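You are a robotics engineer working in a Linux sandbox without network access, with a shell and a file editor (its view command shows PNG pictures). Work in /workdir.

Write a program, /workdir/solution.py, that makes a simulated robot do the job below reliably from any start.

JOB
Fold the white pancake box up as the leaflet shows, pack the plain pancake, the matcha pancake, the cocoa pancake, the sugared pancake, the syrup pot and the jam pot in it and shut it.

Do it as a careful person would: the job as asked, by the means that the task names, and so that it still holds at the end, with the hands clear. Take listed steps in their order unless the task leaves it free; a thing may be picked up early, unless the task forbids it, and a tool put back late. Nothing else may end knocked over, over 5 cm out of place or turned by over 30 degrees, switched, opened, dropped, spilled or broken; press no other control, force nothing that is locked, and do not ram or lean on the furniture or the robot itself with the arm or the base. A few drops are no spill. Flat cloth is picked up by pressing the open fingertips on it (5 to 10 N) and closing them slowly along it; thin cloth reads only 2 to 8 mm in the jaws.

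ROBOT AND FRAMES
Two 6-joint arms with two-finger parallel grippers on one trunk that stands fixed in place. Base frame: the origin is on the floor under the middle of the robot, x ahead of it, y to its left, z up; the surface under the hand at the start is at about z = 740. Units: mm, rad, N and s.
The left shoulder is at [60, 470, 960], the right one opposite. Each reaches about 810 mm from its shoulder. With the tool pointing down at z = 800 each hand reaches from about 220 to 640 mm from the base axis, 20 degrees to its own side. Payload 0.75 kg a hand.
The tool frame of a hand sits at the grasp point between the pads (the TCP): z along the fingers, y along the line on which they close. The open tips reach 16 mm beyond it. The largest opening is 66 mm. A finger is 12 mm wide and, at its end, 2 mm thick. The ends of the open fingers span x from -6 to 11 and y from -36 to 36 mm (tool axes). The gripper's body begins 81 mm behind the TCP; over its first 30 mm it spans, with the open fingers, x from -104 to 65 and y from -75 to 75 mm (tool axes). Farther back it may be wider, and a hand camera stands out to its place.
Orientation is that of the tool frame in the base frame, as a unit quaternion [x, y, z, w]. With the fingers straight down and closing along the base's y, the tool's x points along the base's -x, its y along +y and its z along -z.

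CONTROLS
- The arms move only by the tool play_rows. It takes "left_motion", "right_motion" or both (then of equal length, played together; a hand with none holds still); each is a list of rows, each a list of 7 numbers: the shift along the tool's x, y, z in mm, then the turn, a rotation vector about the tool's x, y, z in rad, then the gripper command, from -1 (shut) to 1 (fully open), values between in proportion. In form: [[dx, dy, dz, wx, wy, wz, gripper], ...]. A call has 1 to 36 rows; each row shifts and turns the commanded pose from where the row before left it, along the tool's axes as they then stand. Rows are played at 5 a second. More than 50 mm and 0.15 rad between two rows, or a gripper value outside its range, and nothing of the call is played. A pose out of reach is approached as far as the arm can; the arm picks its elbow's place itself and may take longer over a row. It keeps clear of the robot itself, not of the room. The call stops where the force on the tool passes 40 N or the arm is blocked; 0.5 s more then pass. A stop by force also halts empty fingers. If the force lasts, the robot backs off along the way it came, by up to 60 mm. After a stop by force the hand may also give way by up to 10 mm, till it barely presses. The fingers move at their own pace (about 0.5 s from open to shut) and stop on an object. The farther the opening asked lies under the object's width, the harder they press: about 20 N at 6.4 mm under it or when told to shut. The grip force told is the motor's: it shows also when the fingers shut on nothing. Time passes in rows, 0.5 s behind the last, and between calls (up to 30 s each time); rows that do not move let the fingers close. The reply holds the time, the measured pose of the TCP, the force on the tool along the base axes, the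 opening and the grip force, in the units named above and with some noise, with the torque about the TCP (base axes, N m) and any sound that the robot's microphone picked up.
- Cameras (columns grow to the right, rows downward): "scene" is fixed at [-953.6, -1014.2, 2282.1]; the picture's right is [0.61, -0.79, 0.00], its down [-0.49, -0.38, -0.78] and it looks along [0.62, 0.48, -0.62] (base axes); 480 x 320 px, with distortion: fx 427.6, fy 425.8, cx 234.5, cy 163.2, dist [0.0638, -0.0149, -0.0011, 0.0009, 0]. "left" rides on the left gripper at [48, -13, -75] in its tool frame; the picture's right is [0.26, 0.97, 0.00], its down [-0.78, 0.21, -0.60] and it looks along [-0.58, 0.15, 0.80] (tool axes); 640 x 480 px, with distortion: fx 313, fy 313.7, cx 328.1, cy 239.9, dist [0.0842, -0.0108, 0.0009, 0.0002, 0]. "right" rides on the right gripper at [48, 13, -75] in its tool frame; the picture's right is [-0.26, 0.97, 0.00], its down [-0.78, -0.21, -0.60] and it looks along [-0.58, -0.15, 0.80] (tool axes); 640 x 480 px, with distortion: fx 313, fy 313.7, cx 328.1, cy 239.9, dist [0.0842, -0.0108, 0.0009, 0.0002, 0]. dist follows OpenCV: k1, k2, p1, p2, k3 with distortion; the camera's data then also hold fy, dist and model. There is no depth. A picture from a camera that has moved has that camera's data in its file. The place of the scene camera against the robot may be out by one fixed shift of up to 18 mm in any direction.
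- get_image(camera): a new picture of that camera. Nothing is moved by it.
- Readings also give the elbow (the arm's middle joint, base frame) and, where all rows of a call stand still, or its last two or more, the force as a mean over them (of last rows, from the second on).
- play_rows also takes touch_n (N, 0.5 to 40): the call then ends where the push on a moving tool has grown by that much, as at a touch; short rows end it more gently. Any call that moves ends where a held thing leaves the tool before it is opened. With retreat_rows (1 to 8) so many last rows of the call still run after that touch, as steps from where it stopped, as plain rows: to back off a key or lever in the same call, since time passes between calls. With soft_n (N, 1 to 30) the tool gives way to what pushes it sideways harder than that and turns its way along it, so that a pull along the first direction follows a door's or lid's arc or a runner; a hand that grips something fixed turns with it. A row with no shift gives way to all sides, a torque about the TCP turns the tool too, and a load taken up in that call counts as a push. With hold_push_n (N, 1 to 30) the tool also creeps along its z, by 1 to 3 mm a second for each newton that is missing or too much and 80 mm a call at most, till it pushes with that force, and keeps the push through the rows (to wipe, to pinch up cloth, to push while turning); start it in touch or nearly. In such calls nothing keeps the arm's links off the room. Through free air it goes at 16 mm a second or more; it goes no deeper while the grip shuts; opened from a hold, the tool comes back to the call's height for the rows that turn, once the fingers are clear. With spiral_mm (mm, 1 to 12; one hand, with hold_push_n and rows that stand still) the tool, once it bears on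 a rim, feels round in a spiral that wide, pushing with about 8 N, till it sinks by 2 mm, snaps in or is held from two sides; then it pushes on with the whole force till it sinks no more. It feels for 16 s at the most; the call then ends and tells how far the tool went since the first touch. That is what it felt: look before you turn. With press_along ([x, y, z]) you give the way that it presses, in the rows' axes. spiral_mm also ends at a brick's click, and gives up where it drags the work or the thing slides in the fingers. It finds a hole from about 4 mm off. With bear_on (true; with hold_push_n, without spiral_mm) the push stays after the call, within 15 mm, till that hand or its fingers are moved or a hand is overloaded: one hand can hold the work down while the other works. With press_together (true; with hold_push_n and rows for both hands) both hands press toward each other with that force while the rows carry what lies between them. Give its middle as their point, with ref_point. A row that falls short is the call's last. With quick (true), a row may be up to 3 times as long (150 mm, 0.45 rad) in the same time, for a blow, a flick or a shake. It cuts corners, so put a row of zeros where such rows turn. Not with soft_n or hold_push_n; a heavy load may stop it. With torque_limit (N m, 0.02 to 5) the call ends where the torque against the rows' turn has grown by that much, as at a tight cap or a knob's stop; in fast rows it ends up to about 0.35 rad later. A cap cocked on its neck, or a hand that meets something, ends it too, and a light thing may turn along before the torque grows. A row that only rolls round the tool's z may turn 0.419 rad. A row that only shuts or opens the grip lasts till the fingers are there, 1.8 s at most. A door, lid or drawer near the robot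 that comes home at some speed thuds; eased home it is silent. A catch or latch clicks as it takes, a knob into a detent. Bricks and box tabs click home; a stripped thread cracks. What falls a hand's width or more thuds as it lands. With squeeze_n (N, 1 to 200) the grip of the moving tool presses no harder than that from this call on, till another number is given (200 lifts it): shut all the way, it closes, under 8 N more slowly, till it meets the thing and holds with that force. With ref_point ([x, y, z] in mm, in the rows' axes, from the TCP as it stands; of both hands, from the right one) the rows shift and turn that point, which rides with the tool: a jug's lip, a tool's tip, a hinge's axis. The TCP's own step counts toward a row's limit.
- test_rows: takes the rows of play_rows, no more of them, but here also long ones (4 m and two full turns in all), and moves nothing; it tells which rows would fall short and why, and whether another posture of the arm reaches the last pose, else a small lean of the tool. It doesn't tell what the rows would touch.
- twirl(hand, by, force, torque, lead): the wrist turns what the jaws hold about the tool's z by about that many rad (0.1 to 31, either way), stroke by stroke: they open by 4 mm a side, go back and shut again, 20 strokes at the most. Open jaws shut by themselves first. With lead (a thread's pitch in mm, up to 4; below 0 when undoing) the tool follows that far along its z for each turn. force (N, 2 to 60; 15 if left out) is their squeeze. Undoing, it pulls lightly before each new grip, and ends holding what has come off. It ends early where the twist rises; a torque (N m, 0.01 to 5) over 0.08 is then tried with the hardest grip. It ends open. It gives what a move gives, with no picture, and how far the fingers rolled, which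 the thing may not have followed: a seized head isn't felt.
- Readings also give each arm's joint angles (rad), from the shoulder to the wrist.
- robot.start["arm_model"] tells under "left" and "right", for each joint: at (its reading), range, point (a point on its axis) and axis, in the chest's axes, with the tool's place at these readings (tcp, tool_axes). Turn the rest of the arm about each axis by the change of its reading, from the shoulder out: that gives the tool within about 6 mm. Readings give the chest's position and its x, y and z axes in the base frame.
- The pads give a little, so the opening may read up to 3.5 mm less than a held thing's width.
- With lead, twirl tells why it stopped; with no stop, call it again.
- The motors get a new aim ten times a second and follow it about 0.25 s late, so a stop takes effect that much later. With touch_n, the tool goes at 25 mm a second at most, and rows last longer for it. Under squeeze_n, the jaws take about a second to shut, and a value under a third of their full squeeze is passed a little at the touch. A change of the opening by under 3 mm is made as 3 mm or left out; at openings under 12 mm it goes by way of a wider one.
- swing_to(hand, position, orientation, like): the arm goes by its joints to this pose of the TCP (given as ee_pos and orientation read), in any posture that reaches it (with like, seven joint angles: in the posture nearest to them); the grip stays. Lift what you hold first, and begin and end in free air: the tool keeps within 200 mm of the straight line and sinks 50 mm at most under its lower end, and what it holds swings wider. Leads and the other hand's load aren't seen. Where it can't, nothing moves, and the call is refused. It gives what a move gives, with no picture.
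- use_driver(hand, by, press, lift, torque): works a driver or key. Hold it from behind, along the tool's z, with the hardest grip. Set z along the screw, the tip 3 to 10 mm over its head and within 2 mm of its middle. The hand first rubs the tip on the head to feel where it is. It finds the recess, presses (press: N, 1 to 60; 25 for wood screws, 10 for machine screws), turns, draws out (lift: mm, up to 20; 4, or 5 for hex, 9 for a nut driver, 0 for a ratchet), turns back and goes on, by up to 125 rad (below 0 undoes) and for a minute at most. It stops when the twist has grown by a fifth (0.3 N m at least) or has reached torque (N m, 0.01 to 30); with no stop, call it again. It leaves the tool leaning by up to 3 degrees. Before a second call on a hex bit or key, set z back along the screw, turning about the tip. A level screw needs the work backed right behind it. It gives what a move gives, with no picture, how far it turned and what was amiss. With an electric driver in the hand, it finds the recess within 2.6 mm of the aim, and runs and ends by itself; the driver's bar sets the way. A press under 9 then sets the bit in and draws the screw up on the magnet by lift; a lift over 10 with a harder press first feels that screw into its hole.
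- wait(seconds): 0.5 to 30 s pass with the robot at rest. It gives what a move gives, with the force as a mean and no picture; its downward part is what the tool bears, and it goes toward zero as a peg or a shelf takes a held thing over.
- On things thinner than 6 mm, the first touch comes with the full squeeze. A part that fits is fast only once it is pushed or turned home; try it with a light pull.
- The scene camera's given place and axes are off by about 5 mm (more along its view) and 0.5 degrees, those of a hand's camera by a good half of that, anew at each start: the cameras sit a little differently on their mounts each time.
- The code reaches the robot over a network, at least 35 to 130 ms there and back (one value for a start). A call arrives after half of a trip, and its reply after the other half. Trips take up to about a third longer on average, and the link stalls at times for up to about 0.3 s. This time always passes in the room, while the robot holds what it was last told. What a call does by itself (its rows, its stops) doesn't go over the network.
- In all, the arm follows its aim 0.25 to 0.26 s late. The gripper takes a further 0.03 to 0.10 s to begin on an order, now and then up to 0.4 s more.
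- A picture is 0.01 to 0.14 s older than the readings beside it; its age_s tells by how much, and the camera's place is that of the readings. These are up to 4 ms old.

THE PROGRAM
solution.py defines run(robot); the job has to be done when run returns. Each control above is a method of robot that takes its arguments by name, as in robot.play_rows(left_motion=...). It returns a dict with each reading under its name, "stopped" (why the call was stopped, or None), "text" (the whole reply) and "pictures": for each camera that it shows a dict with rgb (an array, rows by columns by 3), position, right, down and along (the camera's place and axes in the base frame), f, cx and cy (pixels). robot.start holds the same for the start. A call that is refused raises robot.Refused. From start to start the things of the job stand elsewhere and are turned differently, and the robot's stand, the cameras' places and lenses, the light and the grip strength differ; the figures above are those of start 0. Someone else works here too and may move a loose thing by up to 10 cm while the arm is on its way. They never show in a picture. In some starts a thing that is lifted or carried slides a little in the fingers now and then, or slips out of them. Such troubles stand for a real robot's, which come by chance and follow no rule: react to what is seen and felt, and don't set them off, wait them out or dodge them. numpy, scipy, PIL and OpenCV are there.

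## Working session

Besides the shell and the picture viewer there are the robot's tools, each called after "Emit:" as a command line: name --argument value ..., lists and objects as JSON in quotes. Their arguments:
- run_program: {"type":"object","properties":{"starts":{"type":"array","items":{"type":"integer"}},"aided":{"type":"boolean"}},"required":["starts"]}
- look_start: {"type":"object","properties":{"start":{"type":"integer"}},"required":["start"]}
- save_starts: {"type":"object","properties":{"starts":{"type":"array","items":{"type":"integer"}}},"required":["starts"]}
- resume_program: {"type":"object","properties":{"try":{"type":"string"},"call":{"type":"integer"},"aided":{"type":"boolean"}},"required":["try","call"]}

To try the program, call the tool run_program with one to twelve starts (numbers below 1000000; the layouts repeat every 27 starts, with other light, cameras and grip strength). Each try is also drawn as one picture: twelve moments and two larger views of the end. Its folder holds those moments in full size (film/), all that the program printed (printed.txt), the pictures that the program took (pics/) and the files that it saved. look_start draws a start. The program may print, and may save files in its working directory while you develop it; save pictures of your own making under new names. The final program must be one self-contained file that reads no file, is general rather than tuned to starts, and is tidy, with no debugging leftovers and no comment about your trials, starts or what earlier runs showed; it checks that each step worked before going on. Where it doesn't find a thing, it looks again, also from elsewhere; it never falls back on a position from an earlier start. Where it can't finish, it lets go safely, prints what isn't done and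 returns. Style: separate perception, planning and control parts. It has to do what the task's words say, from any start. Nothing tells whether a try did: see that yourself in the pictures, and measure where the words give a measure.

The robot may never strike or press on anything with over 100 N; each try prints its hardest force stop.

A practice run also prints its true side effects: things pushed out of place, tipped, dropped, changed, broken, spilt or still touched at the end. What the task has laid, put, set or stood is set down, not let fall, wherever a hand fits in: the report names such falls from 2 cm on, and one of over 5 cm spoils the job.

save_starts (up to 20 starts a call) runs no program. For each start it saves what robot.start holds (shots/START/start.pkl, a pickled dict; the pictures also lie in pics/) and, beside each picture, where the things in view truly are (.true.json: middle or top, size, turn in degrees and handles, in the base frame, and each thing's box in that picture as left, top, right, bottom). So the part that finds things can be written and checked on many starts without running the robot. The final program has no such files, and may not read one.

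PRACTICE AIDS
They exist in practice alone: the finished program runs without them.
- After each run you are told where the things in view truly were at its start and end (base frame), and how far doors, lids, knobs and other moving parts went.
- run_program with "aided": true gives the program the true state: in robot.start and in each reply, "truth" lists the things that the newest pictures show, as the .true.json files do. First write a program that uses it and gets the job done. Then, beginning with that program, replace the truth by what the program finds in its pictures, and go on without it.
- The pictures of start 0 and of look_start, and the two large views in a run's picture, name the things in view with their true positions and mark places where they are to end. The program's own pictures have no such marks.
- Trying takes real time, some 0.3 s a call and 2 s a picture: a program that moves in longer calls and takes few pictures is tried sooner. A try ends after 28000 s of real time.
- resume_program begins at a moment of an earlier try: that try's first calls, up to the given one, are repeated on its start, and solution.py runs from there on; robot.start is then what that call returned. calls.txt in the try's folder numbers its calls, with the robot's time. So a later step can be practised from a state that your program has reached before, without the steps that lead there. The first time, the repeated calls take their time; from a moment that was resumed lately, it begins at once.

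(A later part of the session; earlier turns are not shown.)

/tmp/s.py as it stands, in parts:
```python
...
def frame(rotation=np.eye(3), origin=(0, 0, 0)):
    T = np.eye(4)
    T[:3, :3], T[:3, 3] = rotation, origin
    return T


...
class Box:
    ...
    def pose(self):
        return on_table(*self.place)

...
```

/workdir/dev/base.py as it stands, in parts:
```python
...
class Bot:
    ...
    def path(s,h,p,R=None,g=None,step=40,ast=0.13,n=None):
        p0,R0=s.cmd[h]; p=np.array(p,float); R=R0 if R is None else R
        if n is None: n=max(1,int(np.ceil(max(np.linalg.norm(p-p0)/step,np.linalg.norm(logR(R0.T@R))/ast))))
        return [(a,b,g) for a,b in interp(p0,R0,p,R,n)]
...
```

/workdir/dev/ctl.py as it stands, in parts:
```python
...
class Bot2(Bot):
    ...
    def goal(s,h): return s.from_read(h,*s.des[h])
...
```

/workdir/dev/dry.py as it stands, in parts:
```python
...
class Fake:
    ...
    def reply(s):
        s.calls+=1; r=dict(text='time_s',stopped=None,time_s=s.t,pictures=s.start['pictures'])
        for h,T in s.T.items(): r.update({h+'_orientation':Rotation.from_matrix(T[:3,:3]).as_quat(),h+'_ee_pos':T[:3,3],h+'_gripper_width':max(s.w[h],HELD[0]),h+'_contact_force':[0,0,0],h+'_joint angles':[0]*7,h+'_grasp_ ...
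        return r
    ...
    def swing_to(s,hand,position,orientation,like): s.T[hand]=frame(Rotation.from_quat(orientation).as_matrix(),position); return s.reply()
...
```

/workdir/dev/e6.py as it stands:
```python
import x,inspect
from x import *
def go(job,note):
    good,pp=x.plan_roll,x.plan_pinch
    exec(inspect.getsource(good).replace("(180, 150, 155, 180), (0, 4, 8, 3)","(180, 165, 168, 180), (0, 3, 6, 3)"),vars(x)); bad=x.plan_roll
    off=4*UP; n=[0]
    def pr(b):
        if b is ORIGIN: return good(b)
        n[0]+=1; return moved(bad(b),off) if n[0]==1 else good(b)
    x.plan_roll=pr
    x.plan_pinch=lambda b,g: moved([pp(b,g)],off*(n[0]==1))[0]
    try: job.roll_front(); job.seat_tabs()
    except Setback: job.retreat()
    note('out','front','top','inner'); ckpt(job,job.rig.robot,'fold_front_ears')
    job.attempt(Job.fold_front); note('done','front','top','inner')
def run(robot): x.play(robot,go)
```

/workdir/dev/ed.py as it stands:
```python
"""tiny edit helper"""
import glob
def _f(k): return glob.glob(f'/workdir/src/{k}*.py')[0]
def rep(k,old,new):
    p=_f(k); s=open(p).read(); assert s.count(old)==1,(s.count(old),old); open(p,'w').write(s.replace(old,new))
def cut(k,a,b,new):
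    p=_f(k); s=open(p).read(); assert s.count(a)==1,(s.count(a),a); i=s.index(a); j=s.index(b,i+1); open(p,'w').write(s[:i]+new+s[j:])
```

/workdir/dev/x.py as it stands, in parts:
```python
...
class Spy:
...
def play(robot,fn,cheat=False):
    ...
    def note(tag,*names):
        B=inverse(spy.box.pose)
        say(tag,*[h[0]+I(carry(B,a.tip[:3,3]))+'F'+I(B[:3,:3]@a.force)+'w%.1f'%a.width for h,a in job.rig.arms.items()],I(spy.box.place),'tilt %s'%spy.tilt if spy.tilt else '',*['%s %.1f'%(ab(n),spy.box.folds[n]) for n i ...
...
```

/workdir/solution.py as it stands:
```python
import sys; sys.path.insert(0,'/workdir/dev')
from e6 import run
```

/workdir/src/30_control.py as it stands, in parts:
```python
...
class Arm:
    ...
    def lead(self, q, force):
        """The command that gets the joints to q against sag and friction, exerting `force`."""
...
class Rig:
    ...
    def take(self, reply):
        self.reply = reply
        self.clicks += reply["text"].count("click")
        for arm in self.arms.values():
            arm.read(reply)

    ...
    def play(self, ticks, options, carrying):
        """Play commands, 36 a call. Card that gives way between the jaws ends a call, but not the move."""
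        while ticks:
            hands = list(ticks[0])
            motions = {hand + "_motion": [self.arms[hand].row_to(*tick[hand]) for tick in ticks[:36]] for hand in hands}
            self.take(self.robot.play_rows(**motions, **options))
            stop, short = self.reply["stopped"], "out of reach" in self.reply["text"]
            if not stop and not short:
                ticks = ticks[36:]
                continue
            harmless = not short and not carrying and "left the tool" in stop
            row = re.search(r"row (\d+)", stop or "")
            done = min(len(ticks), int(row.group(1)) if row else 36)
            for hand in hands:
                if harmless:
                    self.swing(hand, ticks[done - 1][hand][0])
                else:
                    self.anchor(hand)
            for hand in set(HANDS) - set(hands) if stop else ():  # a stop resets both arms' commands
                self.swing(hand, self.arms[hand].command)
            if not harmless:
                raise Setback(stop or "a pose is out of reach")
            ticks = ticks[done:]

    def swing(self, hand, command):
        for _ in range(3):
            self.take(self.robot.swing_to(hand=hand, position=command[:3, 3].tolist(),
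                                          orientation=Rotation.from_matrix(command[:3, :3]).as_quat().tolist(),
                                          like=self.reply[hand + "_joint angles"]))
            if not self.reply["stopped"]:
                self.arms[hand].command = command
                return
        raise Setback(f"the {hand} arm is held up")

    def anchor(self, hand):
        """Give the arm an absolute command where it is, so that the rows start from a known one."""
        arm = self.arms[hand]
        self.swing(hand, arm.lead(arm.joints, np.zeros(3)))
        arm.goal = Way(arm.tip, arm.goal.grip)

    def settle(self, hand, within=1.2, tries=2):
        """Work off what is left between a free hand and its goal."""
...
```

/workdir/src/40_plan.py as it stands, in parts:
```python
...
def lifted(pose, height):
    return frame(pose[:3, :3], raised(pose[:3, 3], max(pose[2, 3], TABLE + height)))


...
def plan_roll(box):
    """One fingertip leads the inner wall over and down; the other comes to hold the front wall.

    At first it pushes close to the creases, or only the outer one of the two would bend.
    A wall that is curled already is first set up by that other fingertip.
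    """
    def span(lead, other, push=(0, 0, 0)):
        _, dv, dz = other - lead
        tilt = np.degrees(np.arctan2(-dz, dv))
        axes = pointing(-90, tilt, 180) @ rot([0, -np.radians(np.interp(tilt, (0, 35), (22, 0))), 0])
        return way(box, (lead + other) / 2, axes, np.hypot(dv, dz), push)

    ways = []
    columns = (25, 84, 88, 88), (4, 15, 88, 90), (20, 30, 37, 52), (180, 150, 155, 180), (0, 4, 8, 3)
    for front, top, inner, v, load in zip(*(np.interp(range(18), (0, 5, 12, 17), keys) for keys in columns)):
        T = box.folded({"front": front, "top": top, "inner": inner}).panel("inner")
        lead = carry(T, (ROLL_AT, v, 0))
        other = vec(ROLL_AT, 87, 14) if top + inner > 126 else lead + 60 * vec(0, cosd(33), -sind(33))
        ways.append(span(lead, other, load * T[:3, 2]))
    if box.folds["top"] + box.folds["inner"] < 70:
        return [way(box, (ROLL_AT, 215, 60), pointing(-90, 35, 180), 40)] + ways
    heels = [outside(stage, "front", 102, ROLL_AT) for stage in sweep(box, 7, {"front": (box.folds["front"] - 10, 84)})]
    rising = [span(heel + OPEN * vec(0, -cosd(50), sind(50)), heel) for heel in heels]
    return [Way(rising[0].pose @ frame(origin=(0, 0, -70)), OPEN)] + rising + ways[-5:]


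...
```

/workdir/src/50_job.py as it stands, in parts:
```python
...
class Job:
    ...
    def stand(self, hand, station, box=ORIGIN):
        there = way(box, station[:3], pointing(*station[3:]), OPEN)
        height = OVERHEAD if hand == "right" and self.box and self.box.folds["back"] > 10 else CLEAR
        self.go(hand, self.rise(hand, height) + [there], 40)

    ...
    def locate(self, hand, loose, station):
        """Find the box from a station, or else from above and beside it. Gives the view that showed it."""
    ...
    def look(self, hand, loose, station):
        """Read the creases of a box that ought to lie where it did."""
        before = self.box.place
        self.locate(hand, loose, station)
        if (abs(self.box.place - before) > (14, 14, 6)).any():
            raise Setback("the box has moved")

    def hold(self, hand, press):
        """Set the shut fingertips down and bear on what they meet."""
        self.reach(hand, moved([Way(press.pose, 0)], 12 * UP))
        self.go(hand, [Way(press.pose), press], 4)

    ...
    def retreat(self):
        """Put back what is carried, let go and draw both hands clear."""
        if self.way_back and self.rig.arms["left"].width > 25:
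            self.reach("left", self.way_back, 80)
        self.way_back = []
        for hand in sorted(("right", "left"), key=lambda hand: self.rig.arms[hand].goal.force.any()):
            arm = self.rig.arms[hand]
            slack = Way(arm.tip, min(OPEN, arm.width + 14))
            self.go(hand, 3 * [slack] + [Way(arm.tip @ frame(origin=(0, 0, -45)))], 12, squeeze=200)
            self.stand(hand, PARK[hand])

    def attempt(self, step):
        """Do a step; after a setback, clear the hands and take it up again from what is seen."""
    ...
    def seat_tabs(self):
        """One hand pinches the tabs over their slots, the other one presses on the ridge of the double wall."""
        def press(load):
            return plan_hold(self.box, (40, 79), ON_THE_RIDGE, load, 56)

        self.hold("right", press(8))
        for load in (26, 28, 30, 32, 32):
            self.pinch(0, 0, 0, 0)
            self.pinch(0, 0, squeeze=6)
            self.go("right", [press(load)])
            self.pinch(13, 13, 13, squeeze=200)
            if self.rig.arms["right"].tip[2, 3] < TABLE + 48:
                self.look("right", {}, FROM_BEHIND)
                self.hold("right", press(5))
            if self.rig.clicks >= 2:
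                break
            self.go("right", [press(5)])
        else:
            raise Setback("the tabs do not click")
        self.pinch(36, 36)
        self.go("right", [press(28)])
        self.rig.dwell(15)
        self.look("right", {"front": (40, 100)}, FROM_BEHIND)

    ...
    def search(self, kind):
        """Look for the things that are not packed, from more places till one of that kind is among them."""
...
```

Emit:
resume_program --try "078_start114" --call 179 --aided true

```text
start 114: the program ran to its end; ended at 738 s after 98 calls; force stops 0; side effects: pancake box front is still touched; pancake box roll is still touched; pancake box inner is still touched; picture: runs/084_start114/film.png
truly, at the start (base frame, mm): white pancake box middle [363.0, -101.0, 741.0], turned 178.0 degrees; plain pancake middle [502.0, 243.0, 756.0], turned -121.0 degrees; white pancake box inside top [363.0, -103.0, 743.0], turned 178.0 degrees; matcha pancake middle [546.0, 317.0, 756.0], turned -41.0 degrees; cocoa pancake middle [424.0, 289.0, 756.0], turned 39.0 degrees; sugared pancake middle [469.0, 363.0, 756.0], turned 119.0 degrees; syrup pot middle [347.0, 335.0, 756.0], turned 59.0 degrees; jam pot middle [391.0, 409.0, 756.0], turned 59.0 degrees; white pancake box right front ear middle [239.0, 11.0, 741.0], turned to -0.0 degrees (shut 90.0, open 0.0); white pancake box wall top middle [368.0, 37.0, 741.0], turned to -0.0 degrees (shut 90.0, open 0.0); white pancake box front wall middle [367.0, 7.0, 741.0], turned to -0.0 degrees (shut 90.0, open 0.0); white pancake box inner wall middle [369.0, 67.0, 741.0], turned to -0.0 degrees (shut 90.0, open 0.0); white pancake box right side middle [235.0, -97.0, 741.0],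 turned to 0.0 degrees (shut 90.0, open 0.0); steel tray middle [445.0, 327.0, 746.0], turned 59.0 degrees; white pancake box left front ear middle [495.0, 3.0, 741.0], turned to -0.0 degrees (shut 90.0, open 0.0); white pancake box right back ear middle [232.0, -204.0, 741.0], turned to 0.0 degrees (shut 90.0, open 0.0)
truly, at the end (base frame, mm): white pancake box middle [384.0, -122.0, 742.0], turned -179.0 degrees; plain pancake middle [502.0, 243.0, 756.0], turned -121.0 degrees; white pancake box inside top [384.0, -123.0, 743.0], turned -179.0 degrees; matcha pancake middle [546.0, 317.0, 756.0], turned -41.0 degrees; cocoa pancake middle [424.0, 289.0, 756.0], turned 39.0 degrees; sugared pancake middle [469.0, 363.0, 756.0], turned 119.0 degrees; syrup pot middle [347.0, 335.0, 756.0], turned 59.0 degrees; jam pot middle [391.0, 409.0, 756.0], turned 59.0 degrees; white pancake box front wall middle [383.0, -40.0, 768.0], turned to 89.8 degrees (shut 90.0, open 0.0); white pancake box inner wall middle [383.0, -48.0, 771.0], turned to 109.9 degrees (shut 90.0, open 0.0); white pancake box right front ear middle [310.0, -44.0, 768.0], turned to 89.6 degrees (shut 90.0, open 0.0); white pancake box wall top middle [383.0, -43.0, 796.0], turned to 65.4 degrees (shut 90.0, open 0.0); white pancake box left side middle [487.0, -120.0, 768.0], turned to 88.3 degrees (shut 90.0, open 0.0); white pancake box right side middle [282.0, -123.0, 768.0], turned to 89.1 degrees (shut 90.0, open 0.0); white pancake box right back ear middle [313.0, -201.0, 768.0], turned to 89.5 degrees (shut 90.0, open 0.0); white pancake box left back ear middle [459.0, -199.0, 769.0], turned to 88.8 degrees (shut 90.0, open 0.0)
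truly, parts that move: white pancake box right front ear turns from 90 (shut) to 0 (open) degrees: -0 at the start, -0 to 90.1 on the way, 89.6 at the end; white pancake box wall top turns from 90 (shut) to 0 (open) degrees: -0 at the start, -0 to 69.3 on the way, 65.4 at the end; white pancake box front wall turns from 90 (shut) to 0 (open) degrees: -0 at the start, -0 to 90.6 on the way, 89.8 at the end; white pancake box inner wall turns from 90 (shut) to 0 (open) degrees: -0 at the start, -0 to 132.1 on the way, 109.9 at the end; white pancake box right side turns from 90 (shut) to 0 (open) degrees: 0 at the start, 0 to 90.3 on the way, 89.1 at the end; white pancake box left front ear turns from 90 (shut) to 0 (open) degrees: -0 at the start, -0 to 90.5 on the way, 89.6 at the end; white pancake box right back ear turns from 90 (shut) to 0 (open) degrees: 0 at the start, 0 to 90.2 on the way, 89.5 at the end; white pancake box back wall turns from 90 (shut) to 0 (open) degrees: 0 at the start, -0.2 to 0.5 on the way, 0.1 at the end
```

```bash
cd /workdir; dev/lg 1; grep "roll_front\|pinch\|retreat" runs/084_start114/verb.txt | sed 's/ [nf][sfb]e\? [-0-9]*//g' | cut -c1-130 | head -70
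```

```text
== 084_start114
SETBACK 606 the tabs do not click ['seat_tabs:308'] (379 -123 -1) front 90 top 59 inner 116 ns 89 nfe 90 nbe 90 fs 88 ffe 90
out l(-197 601 261)F(0 0 -1)w66.1 r(3 -141 261)F(1 1 1)w66.1 (363 -261 -15)  front 84.8 top 50.9 inner 76.1
 odd 622 l d(20 143 14) s0.10 front 90/52 top 90/33 inner 90/75
 odd 622 l d(0 -1 -1) s0.92 front 87/52 top 90/33 inner 90/75
   ~ stand:42 left j2 65 j3 9 j4 12 j5 77..99 j6 53
   ~ stand:42 left j2 65 j3 9 j4 12 j5 77..99 j6 53
 odd 688 l d(1 0 0) s0.79 front 83/51 top 92/33? inner 105/75
   ! 703 stopped in row 6 (left hand): the held thing left the tool; the commanded pose is now the measured one
   ! 738 stopped in row 6 (left hand): the held thing left the tool; the commanded pose is now the measured one
0_control.py", line 166, in swing
    self.take(self.robot.swing_to(hand=hand, position=command[:3, 3].tolist(),
              ~~~~~~~~~~~~~~~~~~~^^^^^^^^^^^^^^^^^^^^^^^^^^^^^^^^^^^^^^^^^^^^^
                                  orientation=Rotation.from_matrix(command[:3, :3]).as_quat().tolist(),
                                  ^^^^^^^^^^^^^^^^^^^^^^^^^^^^^^^^^^^^^^^^^^^^^^^^^^^^^^^^^^^^^^^^^^^^^
                                  like=self.reply[hand + "_joint angles"]))
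                                  ^^^^^^^^^^^^^^^^^^^^^^^^^^^^^^^^^^^^^^^^
  File "/workdir/dev/x.py", line 28, in f
    x=getattr(s.r,k)(**kw); s.see(x); s.time=x.get('time_s',s.time)
           ~~~~~~~~~~~~^^
Refused: it found no way there; nothing moved

front
front_ears/221
535 roll_front:275 l (-24 213 64) e(-1 1 1) F(-1 1 0) w40 (384 -123 0) front 34 top 6 inner 22
540 roll_front:277 l (-24 96 68) e(-3 -1 1) F(2 -1 0) w60 (384 -124 0) front 84 top 11 inner 31
541 roll_front:277 l (-24 81 55) e(-3 -1 2) F(-2 0 5) w60 (384 -124 0) front 87 top 18 inner 51
543 roll_front:277 l (-24 78 29) e(-2 5 -5) F(0 -4 3) w60 (384 -124 0) front 86 top 20 inner 115
545 roll_front:277 l (-23 66 24) e(2 3 0) F(-1 -1 0) w38 (383 -122 0) front 87 top 16 inner 124
548 roll_front:279 l (-23 63 12) e(-2 2 -5) F(3 -6 -1) w36 (383 -122 0) front 88 top 15 inner 126
550 pinch:270 l (-21 72 12) e(-3 -1 -7) F(5 -10 0) w20 (380 -119 -1) front 90 top 31 inner 132
552 roll_front:283 l (-22 73 12) e(-2 0 -5) F(2 -6 -1) w18 (381 -120 -1) front 91 top 37 inner 130
554 roll_front:283 l (-22 73 12) e(-2 3 -7) F(4 -6 14) w12 (381 -120 -1) front 91 top 48 inner 126
556 roll_front:283 l (-22 73 12) e(-2 4 -6) F(-2 4 -2) w10 (381 -120 -1) front 90 top 56 inner 122
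565 pinch:270 l (-18 77 12) e(-5 0 -6) F(-2 -2 -2) w8 (377 -120 -1) front 90 top 59 inner 120
567 pinch:270 l (-18 77 12) e(-5 0 -6) F(-1 -1 -1) w8 (377 -120 -1) front 90 top 59 inner 120
570 pinch:270 l (-20 76 12) e(-6 2 -6) F(2 -7 -5) w14 (377 -120 -2) front 90 top 59 inner 119
573 pinch:270 l (-20 77 12) e(-6 1 -6) F(-2 0 0) w8 (377 -120 -2) front 90 top 58 inner 121
575 pinch:270 l (-20 76 12) e(-6 1 -6) F(-2 1 0) w9 (377 -119 -2) front 90 top 59 inner 120
578 pinch:270 l (-19 76 12) e(-6 1 -6) F(1 -6 -1) w13 (376 -120 -2) front 90 top 59 inner 117
582 pinch:270 l (-21 77 12) e(-5 0 -6) F(4 -8 0) w8 (378 -120 -2) front 90 top 58 inner 121
583 pinch:270 l (-21 76 12) e(-5 1 -5) F(3 -7 0) w9 (378 -119 -2) front 90 top 59 inner 120
587 pinch:270 l (-20 75 12) e(-7 1 -5) F(-4 5 -6) w13 (376 -119 -3) front 90 top 59 inner 118
590 pinch:270 l (-21 78 12) e(-6 -1 -3) F(-1 -4 0) w8 (378 -121 -2) front 90 top 59 inner 121
592 pinch:270 l (-21 78 12) e(-6 -1 -3) F(0 -3 -1) w8 (378 -121 -2) front 90 top 59 inner 121
596 pinch:270 l (-20 79 12) e(-4 -4 1) F(0 -5 0) w14 (379 -123 -1) front 90 top 59 inner 115
599 pinch:270 l (-20 80 12) e(-3 -3 1) F(0 -3 0) w8 (379 -123 -1) front 90 top 58 inner 121
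601 pinch:270 l (-20 80 12) e(-4 -3 1) F(2 -7 0) w9 (379 -123 -1) front 90 top 59 inner 120
604 pinch:270 l (-20 79 12) e(-4 -3 2) F(-1 -3 1) w13 (379 -123 -1) front 90 top 59 inner 116
608 retreat:112 l (-42 75 56) e(-1 2 -5) F(3 -8 0) w27 (378 -122 -2) front 90 top 52 inner 83
614 retreat:112 r (44 83 95) e(0 -1 1) F(-4 -3 -1) w14 (397 -140 -4) tilt 9 front 85 top 51 inner 76
695 roll_front:275 l (-23 120 91) e(-1 1 0) F(-2 1 2) w66 (386 -119 1) front 51 top 33 inner 75
696 roll_front:277 l (-23 120 91) e(-1 1 0) F(-3 2 0) w66 (386 -119 1) front 51 top 33 inner 75
699 roll_front:277 l (-24 65 46) e(1 1 0) F(0 4 0) w66 (386 -119 1) front 71 top 33 inner 75
701 roll_front:277 l (-24 64 47) e(2 2 -1) F(0 5 0) w66 (386 -120 1) front 74 top 33 inner 75
707 roll_front:277 l (-22 69 20) e(3 3 -1) F(-2 2 0) w39 (385 -120 1) front 87 top 43 inner 105
710 roll_front:279 l (-23 66 8) e(0 -1 -2) F(0 -4 0) w36 (385 -120 1) front 87 top 43 inner 103
713 pinch:270 l (-23 79 8) e(0 -2 -2) F(1 -1 -1) w8 (386 -121 1) front 90 top 58 inner 121
723 pinch:270 l (-21 79 8) e(-1 -1 -2) F(0 -2 0) w8 (385 -122 2) front 90 top 60 inner 120
724 pinch:270 l (-21 79 8) e(-1 -1 -2) F(-1 -2 1) w8 (385 -122 2) front 90 top 60 inner 120
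727 pinch:270 l (-21 78 8) e(-1 0 -3) F(-2 0 4) w13 (385 -122 2) front 90 top 64 inner 115
731 pinch:270 l (-22 78 8) e(-1 -1 -2) F(1 -5 2) w8 (385 -122 1) front 90 top 64 inner 116
732 pinch:270 l (-22 77 8) e(-1 -1 -2) F(1 -4 1) w9 (385 -121 1) front 90 top 64 inner 116
736 pinch:270 l (-22 76 8) e(-2 -1 -2) F(0 -4 5) w14 (383 -121 0) front 90 top 69 inner 105
```

```bash
cd /workdir; grep -c "left the tool" runs/07[0-7]*/log.txt | grep -v ":0"; grep -l "no way there" runs/*/log.txt; python3 - <<'E'
import sys; sys.path.insert(0,'dev')
from ed import *
rep('30','''                if harmless:
                    self.swing(hand, ticks[done - 1][hand][0])
                else:
                    self.anchor(hand)
            for hand in set(HANDS) - set(hands) if stop else ():  # a stop resets both arms' commands
                self.swing(hand, self.arms[hand].command)
''','''                if harmless:
                    harmless = self.swing(hand, ticks[done - 1][hand][0])
                else:
                    self.anchor(hand)
            for hand in set(HANDS) - set(hands) if stop else ():  # a stop resets both arms' commands
                harmless &= self.swing(hand, self.arms[hand].command)
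''')
cut('30','    def swing(self','    def anchor','''    def swing(self, hand, command):
        """Give the arm an absolute command; tells whether it took it. If not, its command is guessed from its pose."""
        arm = self.arms[hand]
        for _ in range(3):
            try:
                self.take(self.robot.swing_to(hand=hand, position=command[:3, 3].tolist(),
                                              orientation=Rotation.from_matrix(command[:3, :3]).as_quat().tolist(),
                                              like=self.reply[hand + "_joint angles"]))
            except self.robot.Refused:
                break
            if not self.reply["stopped"]:
                arm.command = command
                return True
        arm.command, arm.goal = arm.lead(arm.joints, np.zeros(3)), Way(arm.tip, arm.goal.grip)
        return False

''')
rep('50','''            slack = Way(arm.tip, min(OPEN, arm.width + 14))
            self.go(hand, 3 * [slack] + [Way(arm.tip @ frame(origin=(0, 0, -45)))], 12, squeeze=200)
            self.stand(hand, PARK[hand])
''','''            slack = Way(arm.tip, min(OPEN, arm.width + 14) if arm.width > 1 else 0)
            back = arm.tip @ frame(origin=(0, 0, -45))
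            self.go(hand, 3 * [slack] + [Way(back), Way(lifted(back, 130))], 12, squeeze=200)
            self.stand(hand, PARK[hand])
            self.rig.anchor(hand)
''')
E
grep -h "turn:\|take_side:" runs/075_start3[467]/verb.txt | awk '{for(i=1;i<=NF;i++) if($i ~ /^w[0-9]/) print $2,$i}' | sort | uniq -c;  grep -h "hold:" runs/075_start3[467]/verb.txt | awk '{for(i=1;i<=NF;i++) if($i ~ /^w-?[0-9]/) print $2,$i}' | sort | uniq -c
```

```text
runs/084_start114/log.txt
      8 take_side:160 w60
      8 take_side:161 w2
      8 take_side:163 w2
      9 take_side:164 w2
      8 take_side:165 w30
      6 turn:358 w66
      6 turn:359 w2
      5 turn:360 w2
      1 turn:360 w3
      6 turn:362 w40
     22 hold:72 w0
     22 hold:73 w0
```

```bash
cd /workdir; python3 - <<'E'
import sys; sys.path.insert(0,'dev')
from ed import *
rep('50','if arm.width > 1 else 0','if arm.width > 0.8 else 0')
rep('40','''    return [Way(rising[0].pose @ frame(origin=(0, 0, -70)), OPEN)] + rising + ways[-5:]
''','''    astride = span(vec(ROLL_AT, 69, 59), vec(ROLL_AT, 87, 38), -6 * UP)
    return [Way(rising[0].pose @ frame(origin=(0, 0, -70)), OPEN), *rising, astride, *ways[9:]]
''')
E
cat > dev/e7.py <<'E'
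import x
from x import *
def go(job,note):
    job.attempt(Job.fold_front); note('done','front','top','inner')
def run(robot): x.play(robot,go)
E
printf "import sys; sys.path.insert(0,'/workdir/dev')\nfrom e6 import run\n" > solution.py
```

```text
(no output)
```

Emit:
resume_program --try "078_start114" --call 179 --aided true

```text
start 114: the program ran to its end; ended at 1184 s after 301 calls; force stops 3, the hardest at 42 N; side effects: pancake box front is still touched; pancake box inner is still touched; pancake box right front ear is still touched; picture: runs/085_start114/film.png
truly, at the start (base frame, mm): white pancake box middle [363.0, -101.0, 741.0], turned 178.0 degrees; plain pancake middle [502.0, 243.0, 756.0], turned -121.0 degrees; white pancake box inside top [363.0, -103.0, 743.0], turned 178.0 degrees; matcha pancake middle [546.0, 317.0, 756.0], turned -41.0 degrees; cocoa pancake middle [424.0, 289.0, 756.0], turned 39.0 degrees; sugared pancake middle [469.0, 363.0, 756.0], turned 119.0 degrees; syrup pot middle [347.0, 335.0, 756.0], turned 59.0 degrees; jam pot middle [391.0, 409.0, 756.0], turned 59.0 degrees; white pancake box right front ear middle [239.0, 11.0, 741.0], turned to -0.0 degrees (shut 90.0, open 0.0); white pancake box wall top middle [368.0, 37.0, 741.0], turned to -0.0 degrees (shut 90.0, open 0.0); white pancake box front wall middle [367.0, 7.0, 741.0], turned to -0.0 degrees (shut 90.0, open 0.0); white pancake box inner wall middle [369.0, 67.0, 741.0], turned to -0.0 degrees (shut 90.0, open 0.0); white pancake box right side middle [235.0, -97.0, 741.0], turned to 0.0 degrees (shut 90.0, open 0.0); steel tray middle [445.0, 327.0, 746.0], turned 59.0 degrees; white pancake box left front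 ear middle [495.0, 3.0, 741.0], turned to -0.0 degrees (shut 90.0, open 0.0); white pancake box right back ear middle [232.0, -204.0, 741.0], turned to 0.0 degrees (shut 90.0, open 0.0)
truly, at the end (base frame, mm): white pancake box middle [373.0, -141.0, 742.0], turned -178.0 degrees; plain pancake middle [502.0, 243.0, 756.0], turned -121.0 degrees; white pancake box inside top [373.0, -142.0, 743.0], turned -178.0 degrees; matcha pancake middle [546.0, 317.0, 756.0], turned -41.0 degrees; cocoa pancake middle [424.0, 289.0, 756.0], turned 39.0 degrees; sugared pancake middle [469.0, 363.0, 756.0], turned 119.0 degrees; syrup pot middle [347.0, 335.0, 756.0], turned 59.0 degrees; jam pot middle [391.0, 409.0, 756.0], turned 59.0 degrees; white pancake box front wall middle [371.0, -52.0, 768.0], turned to 75.3 degrees (shut 90.0, open 0.0); white pancake box inner wall middle [371.0, -55.0, 774.0], turned to 139.9 degrees (shut 90.0, open 0.0); white pancake box left front ear middle [444.0, -64.0, 769.0], turned to 97.1 degrees (shut 90.0, open 0.0); white pancake box wall top middle [371.0, -47.0, 797.0], turned to 41.7 degrees (shut 90.0, open 0.0); white pancake box right front ear middle [291.0, -78.0, 772.0], turned to 117.5 degrees (shut 90.0, open 0.0); white pancake box left side middle [475.0, -138.0, 768.0], turned to 88.3 degrees (shut 90.0, open 0.0); white pancake box right side middle [267.0, -144.0, 768.0], turned to 80.7 degrees (shut 90.0, open 0.0); white pancake box left back ear middle [448.0, -218.0, 769.0], turned to 88.3 degrees (shut 90.0, open 0.0)
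truly, parts that move: white pancake box right front ear turns from 90 (shut) to 0 (open) degrees: -0 at the start, -0 to 155.5 on the way, 117.5 at the end; white pancake box wall top turns from 90 (shut) to 0 (open) degrees: -0 at the start, -0 to 59.4 on the way, 41.7 at the end; white pancake box front wall turns from 90 (shut) to 0 (open) degrees: -0 at the start, -0 to 90.6 on the way, 75.3 at the end; white pancake box inner wall turns from 90 (shut) to 0 (open) degrees: -0 at the start, -0 to 152.2 on the way, 139.9 at the end; white pancake box right side turns from 90 (shut) to 0 (open) degrees: 0 at the start, 0 to 90.4 on the way, 80.7 at the end; white pancake box left front ear turns from 90 (shut) to 0 (open) degrees: -0 at the start, -0 to 116.6 on the way, 97.1 at the end; white pancake box right back ear turns from 90 (shut) to 0 (open) degrees: 0 at the start, 0 to 90.2 on the way, 89.1 at the end; white pancake box back wall turns from 90 (shut) to 0 (open) degrees: 0 at the start, -0.3 to 3 on the way, 1 at the end
```

```bash
cd /workdir; dev/lg 1; grep "roll_front\|pinch\|retreat" runs/085_start114/verb.txt | sed 's/ [nf][sfb]e\? [-0-9]*//g' | cut -c1-130 | tail -n +8 | awk '!($2 ~ /pinch/ && $0 ~ / w[89] /)' | head -50
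```

```text
== 085_start114
SETBACK 605 the tabs do not click ['seat_tabs:310'] (376 -123 -4) front 90 top 54 inner 121 ns 90 nfe 90 nbe 90 fs 90 ffe 90
out l(-95 513 259)F(0 -1 -1)w65.4 r(-13 -253 261)F(0 1 -1)w65.7 (369 -149 -6)  front 52.1 top 33.6 inner 76.5
 odd 626 l d(18 28 6) s0.24 front 66/52 top 90/34 inner 90/76 fs 100/88? ns 80/89 nfe 48/88
 odd 626 l d(0 -1 0) s0.96 top 10/34 inner 99/76
 odd 676 l d(-1 0 0) s0.87 top 11/34? inner 100/76
   ! 694 stopped in row 9 (left hand): the force on the tool passed its limit at 40 N (the readings are from after the stop); the commanded pose is now the mea
SETBACK 696 stopped in row 9 (left hand): the force on the tool passed i ['fold_front:321', 'roll_front:279'] (374 -156 -7) front 63 top 24 inner 96 nfe 137 nbe 90 fs 92 fbe 89
 odd 716 l d(0 -1 0) s0.91 top 11/33 inner 98/77
 odd 773 l d(0 0 0) s0.85 top 13/33? inner 96/76
   ! 792 stopped in row 10 (left hand): the force on the tool passed its limit at 42 N (the readings are from after the stop); the commanded pose is now the me
SETBACK 793 stopped in row 10 (left hand): the force on the tool passed  ['fold_front:321', 'roll_front:279'] (387 -123 0) front 70 top 22 inner 94 nfe 88 nbe 90 fs 92 fbe 89
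 odd 813 l d(-1 0 0) s0.94 top 12/28 inner 94/77
 odd 861 l d(-1 -1 0) s0.85 top 10/28? inner 95/76
   ! 879 stopped in row 10 (left hand): the force on the tool passed its limit at 41 N (the readings are from after the stop); the commanded pose is now the me
SETBACK 880 stopped in row 10 (left hand): the force on the tool passed  ['fold_front:321', 'roll_front:279'] (389 -130 0) front 67 top 19 inner 98 nfe 88 nbe 90 fs 92 fbe 89
 odd 901 l d(-1 0 0) s0.92 top 5/27 inner 97/76
 odd 964 l d(0 0 0) s0.88 top 8/27? inner 96/76
   ! 986 stopped in row 9 (left hand): the held thing left the tool; the commanded pose is now the measured one
SETBACK 1008 the inner wall does not come down ['fold_front:321', 'roll_front:288'] (377 -120 3) front 81 top 28 inner 79 ns 73 nfe 156 nbe 90 fbe 89
 odd 1028 l d(-1 0 0) s0.93 top 8/25 inner 89/70
 odd 1076 l d(0 0 0) s0.89 top 8/25? inner 88/70?
   ! 1088 stopped in row 6 (left hand): the held thing left the tool; the commanded pose is now the measured one
   ! 1096 stopped in row 14 (left hand): the held thing left the tool; the commanded pose is now the measured one
   ! 1099 stopped in row 4 (left hand): the held thing left the tool; the commanded pose is now the measured one
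SETBACK 1184 the tabs do not click ['fold_front:322', 'seat_tabs:310'] (373 -141 2) front 75 top 42 inner 140 ns 81 nfe 118 fs 88 ffe 97 fbe 88
GIVEUP the tabs do not click
front, front, front, front, front
front_ears/223
552 roll_front:285 l (-23 71 12) e(-3 1 -6) F(-3 4 -7) w18 (380 -118 -2) front 90 top 35 inner 131
554 roll_front:285 l (-23 71 12) e(-2 3 -7) F(4 -3 16) w13 (380 -118 -2) front 91 top 46 inner 127
556 roll_front:285 l (-23 71 12) e(-3 5 -6) F(-3 8 -3) w10 (380 -118 -2) front 91 top 54 inner 124
569 pinch:272 l (-20 79 12) e(-6 -2 -4) F(3 -10 0) w14 (374 -122 -4) front 90 top 55 inner 121
578 pinch:272 l (-19 78 12) e(-6 -1 -1) F(-3 -1 -2) w14 (373 -121 -4) front 90 top 54 inner 121
586 pinch:272 l (-20 78 12) e(-5 -1 0) F(-5 3 -2) w14 (373 -121 -5) front 90 top 55 inner 121
595 pinch:272 l (-20 80 12) e(-5 -3 0) F(-5 4 -2) w13 (376 -123 -3) front 90 top 55 inner 121
604 pinch:272 l (-22 80 12) e(-5 -4 1) F(-3 2 0) w14 (376 -123 -4) front 90 top 55 inner 121
609 retreat:113 l (-41 74 130) e(-2 0 -2) F(2 -5 1) w27 (373 -122 -5) front 90 top 40 inner 77
617 retreat:113 r (67 97 130) e(0 -1 -4) F(1 1 -1) w0 (369 -149 -6) front 52 top 34 inner 76
684 roll_front:277 l (-24 129 84) e(1 0 0) F(-3 2 0) w65 (370 -151 -6) front 52 top 34 inner 76
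688 roll_front:279 l (-24 68 46) e(3 3 0) F(-4 3 -2) w66 (370 -151 -6) front 64 top 34 inner 76
689 roll_front:279 l (-24 78 48) e(0 2 -4) F(4 -6 4) w27 (370 -152 -6) front 81 top 38 inner 86
692 roll_front:279 l (-24 89 33) e(0 -3 7) F(-4 0 16) w60 (370 -152 -6) front 56 top 34 inner 87
SETBACK 696 stopped in row 9 (left hand): the force on the tool passed i ['fold_front:321', 'roll_front:279'] (374 -156 -7) front 
696 roll_front:279 l (-23 80 42) e(0 0 0) F(-4 2 -2) w41 (374 -156 -7) front 63 top 24 inner 96
699 retreat:113 l (-23 109 130) e(2 1 -3) F(1 -1 -1) w55 (374 -156 -7) front 51 top 33 inner 77
708 retreat:113 r (20 -72 130) e(2 0 1) F(2 1 -1) w0 (373 -157 -7) inner 77
781 roll_front:277 l (-24 129 84) e(1 -1 -2) F(-2 1 0) w66 (385 -118 1) front 51 top 33 inner 76
784 roll_front:279 l (-23 67 46) e(2 0 3) F(-1 1 0) w66 (384 -118 1) front 72 top 33 inner 76
787 roll_front:279 l (-23 78 48) e(1 3 -5) F(2 -2 2) w30 (384 -119 1) front 74 top 26 inner 96
789 roll_front:279 l (-23 89 33) e(-2 -1 7) F(-5 1 14) w61 (384 -119 1) front 57 top 34 inner 87
SETBACK 793 stopped in row 10 (left hand): the force on the tool passed  ['fold_front:321', 'roll_front:279'] (387 -123 0) front 7
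793 roll_front:279 l (-24 75 44) e(0 0 0) F(-2 5 -1) w41 (387 -123 0) front 70 top 22 inner 94
797 retreat:113 l (-25 101 130) e(1 -2 -3) F(2 -2 0) w55 (387 -123 0) front 52 top 28 inner 77
806 retreat:113 r (20 -74 130) e(0 1 0) F(0 0 -1) w0 (387 -123 0) inner 77
869 roll_front:277 l (-25 128 84) e(0 -1 1) F(0 0 0) w66 (386 -124 0) front 52 top 28 inner 76
872 roll_front:279 l (-24 67 46) e(1 2 -2) F(0 2 -2) w66 (386 -124 0) front 63 top 28 inner 76
874 roll_front:279 l (-22 78 48) e(-1 0 -4) F(4 -5 2) w27 (385 -125 1) front 80 top 38 inner 86
876 roll_front:279 l (-22 89 33) e(-3 -1 7) F(-7 2 13) w61 (385 -125 1) front 56 top 35 inner 86
SETBACK 880 stopped in row 10 (left hand): the force on the tool passed  ['fold_front:321', 'roll_front:279'] (389 -130 0) front 6
880 roll_front:279 l (-23 76 43) e(0 0 0) F(-1 4 -2) w41 (389 -130 0) front 67 top 19 inner 98
884 retreat:113 l (-23 103 130) e(-1 -1 -4) F(2 -2 -1) w56 (389 -130 0) front 52 top 27 inner 76
893 retreat:113 r (20 -73 130) e(-1 -1 1) F(-2 0 0) w0 (388 -130 0) inner 76
972 roll_front:277 l (-25 129 84) e(1 -2 -1) F(0 0 0) w66 (384 -120 0) front 52 top 27 inner 76
976 roll_front:279 l (-25 67 46) e(2 0 4) F(-3 4 -1) w66 (384 -120 0) front 72 top 27 inner 76
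978 roll_front:279 l (-22 79 48) e(1 2 -2) F(-1 1 2) w28 (383 -122 1) front 76 top 28 inner 91
980 roll_front:279 l (-22 90 33) e(-1 7 -12) F(1 -2 0) w60 (383 -122 1) front 31 top 36 inner 89
984 roll_front:279 l (-25 70 20) e(7 10 -9) F(5 -2 -3) w40 (384 -123 0) front 51 top 23 inner 119
990 roll_front:281 l (-20 70 8) e(8 5 -3) F(3 -2 0) w33 (382 -125 2) front 74 top 16 inner 132
992 pinch:272 l (-18 79 8) e(5 -1 -2) F(6 -13 0) w33 (380 -121 2) tilt 1 front 69 top 15 inner 136
993 roll_front:285 l (-18 79 8) e(5 -1 4) F(-2 5 -7) w32 (380 -121 2) tilt 2 front 68 top 15 inner 136 back 2
995 roll_front:285 l (-16 78 8) e(3 0 -3) F(6 -6 4) w32 (378 -120 2) front 70 top 14 inner 138
997 roll_front:285 l (-16 78 8) e(2 0 -3) F(4 -3 -5) w32 (378 -120 2) front 70 top 14 inner 138
998 roll_front:285 l (-16 78 8) e(3 0 0) F(-1 3 -6) w32 (378 -120 2) tilt 1 front 69 top 14 inner 138 back 1
1000 roll_front:285 l (-16 78 8) e(3 0 -3) F(8 -14 12) w32 (378 -120 2) front 70 top 13 inner 138
1002 roll_front:285 l (-15 78 8) e(2 0 -3) F(2 -3 -4) w32 (377 -120 2) front 70 top 13 inner 138
1003 roll_front:285 l (-16 78 8) e(3 0 1) F(-4 7 -6) w32 (378 -120 2) tilt 1 front 70 top 13 inner 138 back 2
1005 roll_front:285 l (-15 78 8) e(2 0 -3) F(7 -11 11) w32 (377 -120 2) front 70 top 13 inner 138
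1006 roll_front:285 l (-15 78 8) e(2 0 -1) F(1 1 -5) w32 (377 -120 2) tilt 1 front 70 top 13 inner 138
```

```bash
cd /workdir; python3 - <<'E'
import sys,glob,re; sys.path.insert(0,'dev')
from ed import *
rep('40','''    astride = span(vec(ROLL_AT, 69, 59), vec(ROLL_AT, 87, 38), -6 * UP)
    return [Way(rising[0].pose @ frame(origin=(0, 0, -70)), OPEN), *rising, astride, *ways[9:]]
''','''    return [Way(rising[0].pose @ frame(origin=(0, 0, -70)), OPEN)] + rising + ways[-5:]
''')
for f in sorted(glob.glob('runs/07[0-7]*/verb.txt')):
    L=[re.search(r'top (\d+) inner (\d+)',l) for l in open(f) if ' pinch:' in l and re.search(r' w1[234] ',l)]
    if L: print(f.split('/')[1],[m and m.groups() for m in L])
E
grep "seat_tabs" runs/085_start114/verb.txt | sed 's/ [nf][sfb]e\? [-0-9]*//g' | cut -c1-130 | head -4;  grep "seat_tabs" runs/077_start114/verb.txt | sed 's/ [nf][sfb]e\? [-0-9]*//g' | cut -c1-130 | head -4
```

```text
071_start28 [('87', '92')]
071_start29 [('84', '95')]
071_start33 [('84', '96')]
071_start34 [('85', '95')]
071_start41 [('85', '94')]
071_start43 [('84', '95')]
071_start53 [('85', '95')]
075_start31 [('81', '98')]
075_start36 [('85', '94')]
075_start37 [('86', '94')]
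075_start38 [('86', '93')]
075_start39 [('85', '94')]
075_start40 [('80', '99')]
075_start42 [('86', '94')]
075_start44 [('87', '93')]
075_start45 [('84', '96')]
075_start47 [('85', '94')]
075_start49 [('85', '94')]
077_start111 [('84', '96')]
077_start114 [('83', '96')]
568 seat_tabs:301 r (52 84 57) e(-2 0 -1) F(-5 2 19) w0 (374 -121 -3) tilt 1 front 90 top 59 inner 120
571 seat_tabs:308 r (51 86 57) e(-2 -1 -2) F(0 3 2) w0 (372 -121 -5) front 90 top 55 inner 121
576 seat_tabs:301 r (51 85 57) e(-2 0 -2) F(3 7 20) w0 (373 -121 -4) front 90 top 59 inner 120
580 seat_tabs:308 r (48 86 57) e(1 -1 -1) F(2 4 1) w0 (373 -121 -6) front 91 top 56 inner 123
562 seat_tabs:296 r (47 79 57) e(1 -4 1) F(6 4 21) w0 (382 -124 0) front 90 top 71 inner 109
566 seat_tabs:307 r (47 79 57) e(2 -5 0) F(-3 -2 19) w0 (382 -124 0) front 90 top 84 inner 96
```

```bash
cd /workdir; python3 - <<'E'
import sys,glob,re; sys.path.insert(0,'dev')
from ed import *
rep('50','''            if self.rig.arms["right"].tip[2, 3] < TABLE + 48:
                self.look("right", {}, FROM_BEHIND)
                self.hold("right", press(5))
            if self.rig.clicks >= 2:
                break
            self.go("right", [press(5)])
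''','''            if self.rig.clicks < 2 or self.rig.arms["right"].tip[2, 3] < TABLE + 48:
                self.locate("right", {}, FROM_BEHIND)
                self.hold("right", press(5))
            if self.rig.clicks >= 2:
                break
''')
E
sed -i 's/^    job.attempt(Job.fold_front); note(.done.*/    if job.rig.clicks<2: job.retrying=True; job.fold_front(); note("done","front","top","inner")/' dev/e6.py; tail -4 dev/e6.py
```

```text
    except Setback: job.retreat()
    note('out','front','top','inner'); ckpt(job,job.rig.robot,'fold_front_ears')
    if job.rig.clicks<2: job.retrying=True; job.fold_front(); note("done","front","top","inner")
def run(robot): x.play(robot,go)
```

Emit:
resume_program --try "078_start114" --call 179 --aided true

```text
start 114: the program ran to its end; ended at 698 s after 80 calls; force stops 1, the hardest at 40 N; side effects: pancake box front is still touched; pancake box inner is still touched; pancake box right front ear is still touched; picture: runs/086_start114/film.png
truly, at the start (base frame, mm): white pancake box middle [363.0, -101.0, 741.0], turned 178.0 degrees; plain pancake middle [502.0, 243.0, 756.0], turned -121.0 degrees; white pancake box inside top [363.0, -103.0, 743.0], turned 178.0 degrees; matcha pancake middle [546.0, 317.0, 756.0], turned -41.0 degrees; cocoa pancake middle [424.0, 289.0, 756.0], turned 39.0 degrees; sugared pancake middle [469.0, 363.0, 756.0], turned 119.0 degrees; syrup pot middle [347.0, 335.0, 756.0], turned 59.0 degrees; jam pot middle [391.0, 409.0, 756.0], turned 59.0 degrees; white pancake box right front ear middle [239.0, 11.0, 741.0], turned to -0.0 degrees (shut 90.0, open 0.0); white pancake box wall top middle [368.0, 37.0, 741.0], turned to -0.0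 degrees (shut 90.0, open 0.0); white pancake box front wall middle [367.0, 7.0, 741.0], turned to -0.0 degrees (shut 90.0, open 0.0); white pancake box inner wall middle [369.0, 67.0, 741.0], turned to -0.0 degrees (shut 90.0, open 0.0); white pancake box right side middle [235.0, -97.0, 741.0], turned to 0.0 degrees (shut 90.0, open 0.0); steel tray middle [445.0, 327.0, 746.0], turned 59.0 degrees; white pancake box left front ear middle [495.0, 3.0, 741.0], turned to -0.0 degrees (shut 90.0, open 0.0); white pancake box right back ear middle [232.0, -204.0, 741.0], turned to 0.0 degrees (shut 90.0, open 0.0)
truly, at the end (base frame, mm): white pancake box middle [370.0, -121.0, 742.0], turned 178.0 degrees; plain pancake middle [502.0, 243.0, 756.0], turned -121.0 degrees; white pancake box inside top [370.0, -123.0, 744.0], turned 178.0 degrees; matcha pancake middle [546.0, 317.0, 756.0], turned -41.0 degrees; cocoa pancake middle [424.0, 289.0, 756.0], turned 39.0 degrees; sugared pancake middle [469.0, 363.0, 756.0], turned 119.0 degrees; syrup pot middle [347.0, 335.0, 756.0], turned 59.0 degrees; jam pot middle [391.0, 409.0, 756.0], turned 59.0 degrees; white pancake box front wall middle [372.0, -35.0, 769.0], turned to 78.9 degrees (shut 90.0, open 0.0); white pancake box inner wall middle [372.0, -38.0, 777.0], turned to 154.2 degrees (shut 90.0, open 0.0); white pancake box wall top middle [373.0, -31.0, 799.0], turned to 21.6 degrees (shut 90.0, open 0.0); white pancake box right front ear middle [288.0, -56.0, 775.0], turned to 121.6 degrees (shut 90.0, open 0.0); white pancake box left front ear middle [455.0, -59.0, 776.0], turned to 116.9 degrees (shut 90.0, open 0.0); white pancake box right side middle [261.0, -118.0, 768.0], turned to 75.0 degrees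 (shut 90.0, open 0.0); white pancake box left side middle [478.0, -125.0, 768.0], turned to 74.5 degrees (shut 90.0, open 0.0); white pancake box right back ear middle [287.0, -197.0, 775.0], turned to 90.0 degrees (shut 90.0, open 0.0)
truly, parts that move: white pancake box right front ear turns from 90 (shut) to 0 (open) degrees: -0 at the start, -0 to 155.3 on the way, 121.6 at the end; white pancake box wall top turns from 90 (shut) to 0 (open) degrees: -0 at the start, -0 to 25.8 on the way, 21.6 at the end; white pancake box front wall turns from 90 (shut) to 0 (open) degrees: -0 at the start, -0 to 89.5 on the way, 78.9 at the end; white pancake box inner wall turns from 90 (shut) to 0 (open) degrees: -0 at the start, -0 to 155.2 on the way, 154.2 at the end; white pancake box right side turns from 90 (shut) to 0 (open) degrees: 0 at the start, 0 to 89.7 on the way, 75 at the end; white pancake box left front ear turns from 90 (shut) to 0 (open) degrees: -0 at the start, -0 to 118.2 on the way, 116.9 at the end; white pancake box right back ear turns from 90 (shut) to 0 (open) degrees: 0 at the start, 0 to 90.2 on the way, 90 at the end; white pancake box back wall turns from 90 (shut) to 0 (open) degrees: 0 at the start, -0.2 to 2.6 on the way, 0.1 at the end
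```

```bash
cd /workdir; dev/lg 1; grep "seat_tabs\|pinch\|retreat" runs/086_start114/verb.txt | sed 's/ [nf][sfb]e\? [-0-9]*//g' | cut -c1-130 | awk '!($2 ~ /pinch/ && $0 ~ / w[89] /)' | head -30
```

```text
== 086_start114
   ! 566 stopped in row 2 (right hand): the force on the tool passed its limit at 40 N (the readings are from after the stop); the commanded pose is now the me
SETBACK 568 stopped in row 2 (right hand): the force on the tool passed  ['roll_front:287', 'pinch:272'] (378 -116 -2) front 69 top 8 inner 82 ns 89 nfe 88 nbe 90 fbe 89
out l(-66 486 257)F(1 0 0)w66.1 r(-37 -286 260)F(2 -1 1)w66.1 (378 -118 -2)  front 50.8 top 7.6 inner 81.7
 odd 590 l d(0 0 0) s0.94 top 24/8 inner 65/82
 odd 636 l d(0 1 0) s0.89 top 24/8? inner 66/82?
   ! 654 stopped in row 5 (left hand): the held thing left the tool; the commanded pose is now the measured one
 odd 688 r d(13 3 0) s0.38
 odd 688 r d(11 9 -5) s0.40
 odd 692 r d(12 2 0) s0.34
 odd 692 r d(9 7 -4) s0.32
 odd 696 r d(13 1 0) s0.38
 odd 696 r d(13 1 0) s0.38
SETBACK 696 the box is not to be made out ['fold_front:321', 'seat_tabs:304', 'locate:61'] (370 -121 -2) tilt 1 front 79 top 22 inner 154 ns 75 nbe 90 fs 74 ffe 117 fbe 89
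GIVEUP the box is not to be made out
front
front_ears/205
551 pinch:272 l (-22 67 12) e(-3 -2 -7) F(4 -11 -9) w32 (378 -115 -3) front 89 top 9 inner 136
SETBACK 568 stopped in row 2 (right hand): the force on the tool passed  ['roll_front:287', 'pinch:272'] (378 -116 -2) front 69 to
568 pinch:272 l (-24 65 6) e(0 0 0) F(-2 5 0) w66 (378 -116 -2) front 69 top 8 inner 82
572 retreat:113 l (-40 65 130) e(0 2 -7) F(5 -8 0) w66 (378 -117 -2) top 8 inner 82
581 retreat:113 r (23 -73 130) e(2 -2 1) F(0 0 0) w0 (378 -118 -2) inner 82
660 pinch:272 l (-17 78 8) e(2 -4 2) F(4 -6 -4) w18 (375 -120 0) tilt 2 front 80 top 6 inner 155 back 2
679 pinch:272 l (-14 78 8) e(-1 2 -2) F(-1 3 -6) w5 (370 -118 -1) front 88 top 26 inner 154
681 pinch:272 l (-13 77 8) e(-1 2 -2) F(-1 4 -5) w5 (369 -117 -1) front 88 top 26 inner 154
682 seat_tabs:301 r (57 76 57) e(-1 1 4) F(3 3 27) w0 (369 -117 -1) front 89 top 26 inner 154
684 pinch:272 l (-14 77 8) e(-2 1 -2) F(0 -3 -3) w13 (370 -118 -1) front 88 top 24 inner 154
SETBACK 696 the box is not to be made out ['fold_front:321', 'seat_tabs:304', 'locate:61'] (370 -121 -2) tilt 1 front 79 top 22 in
```

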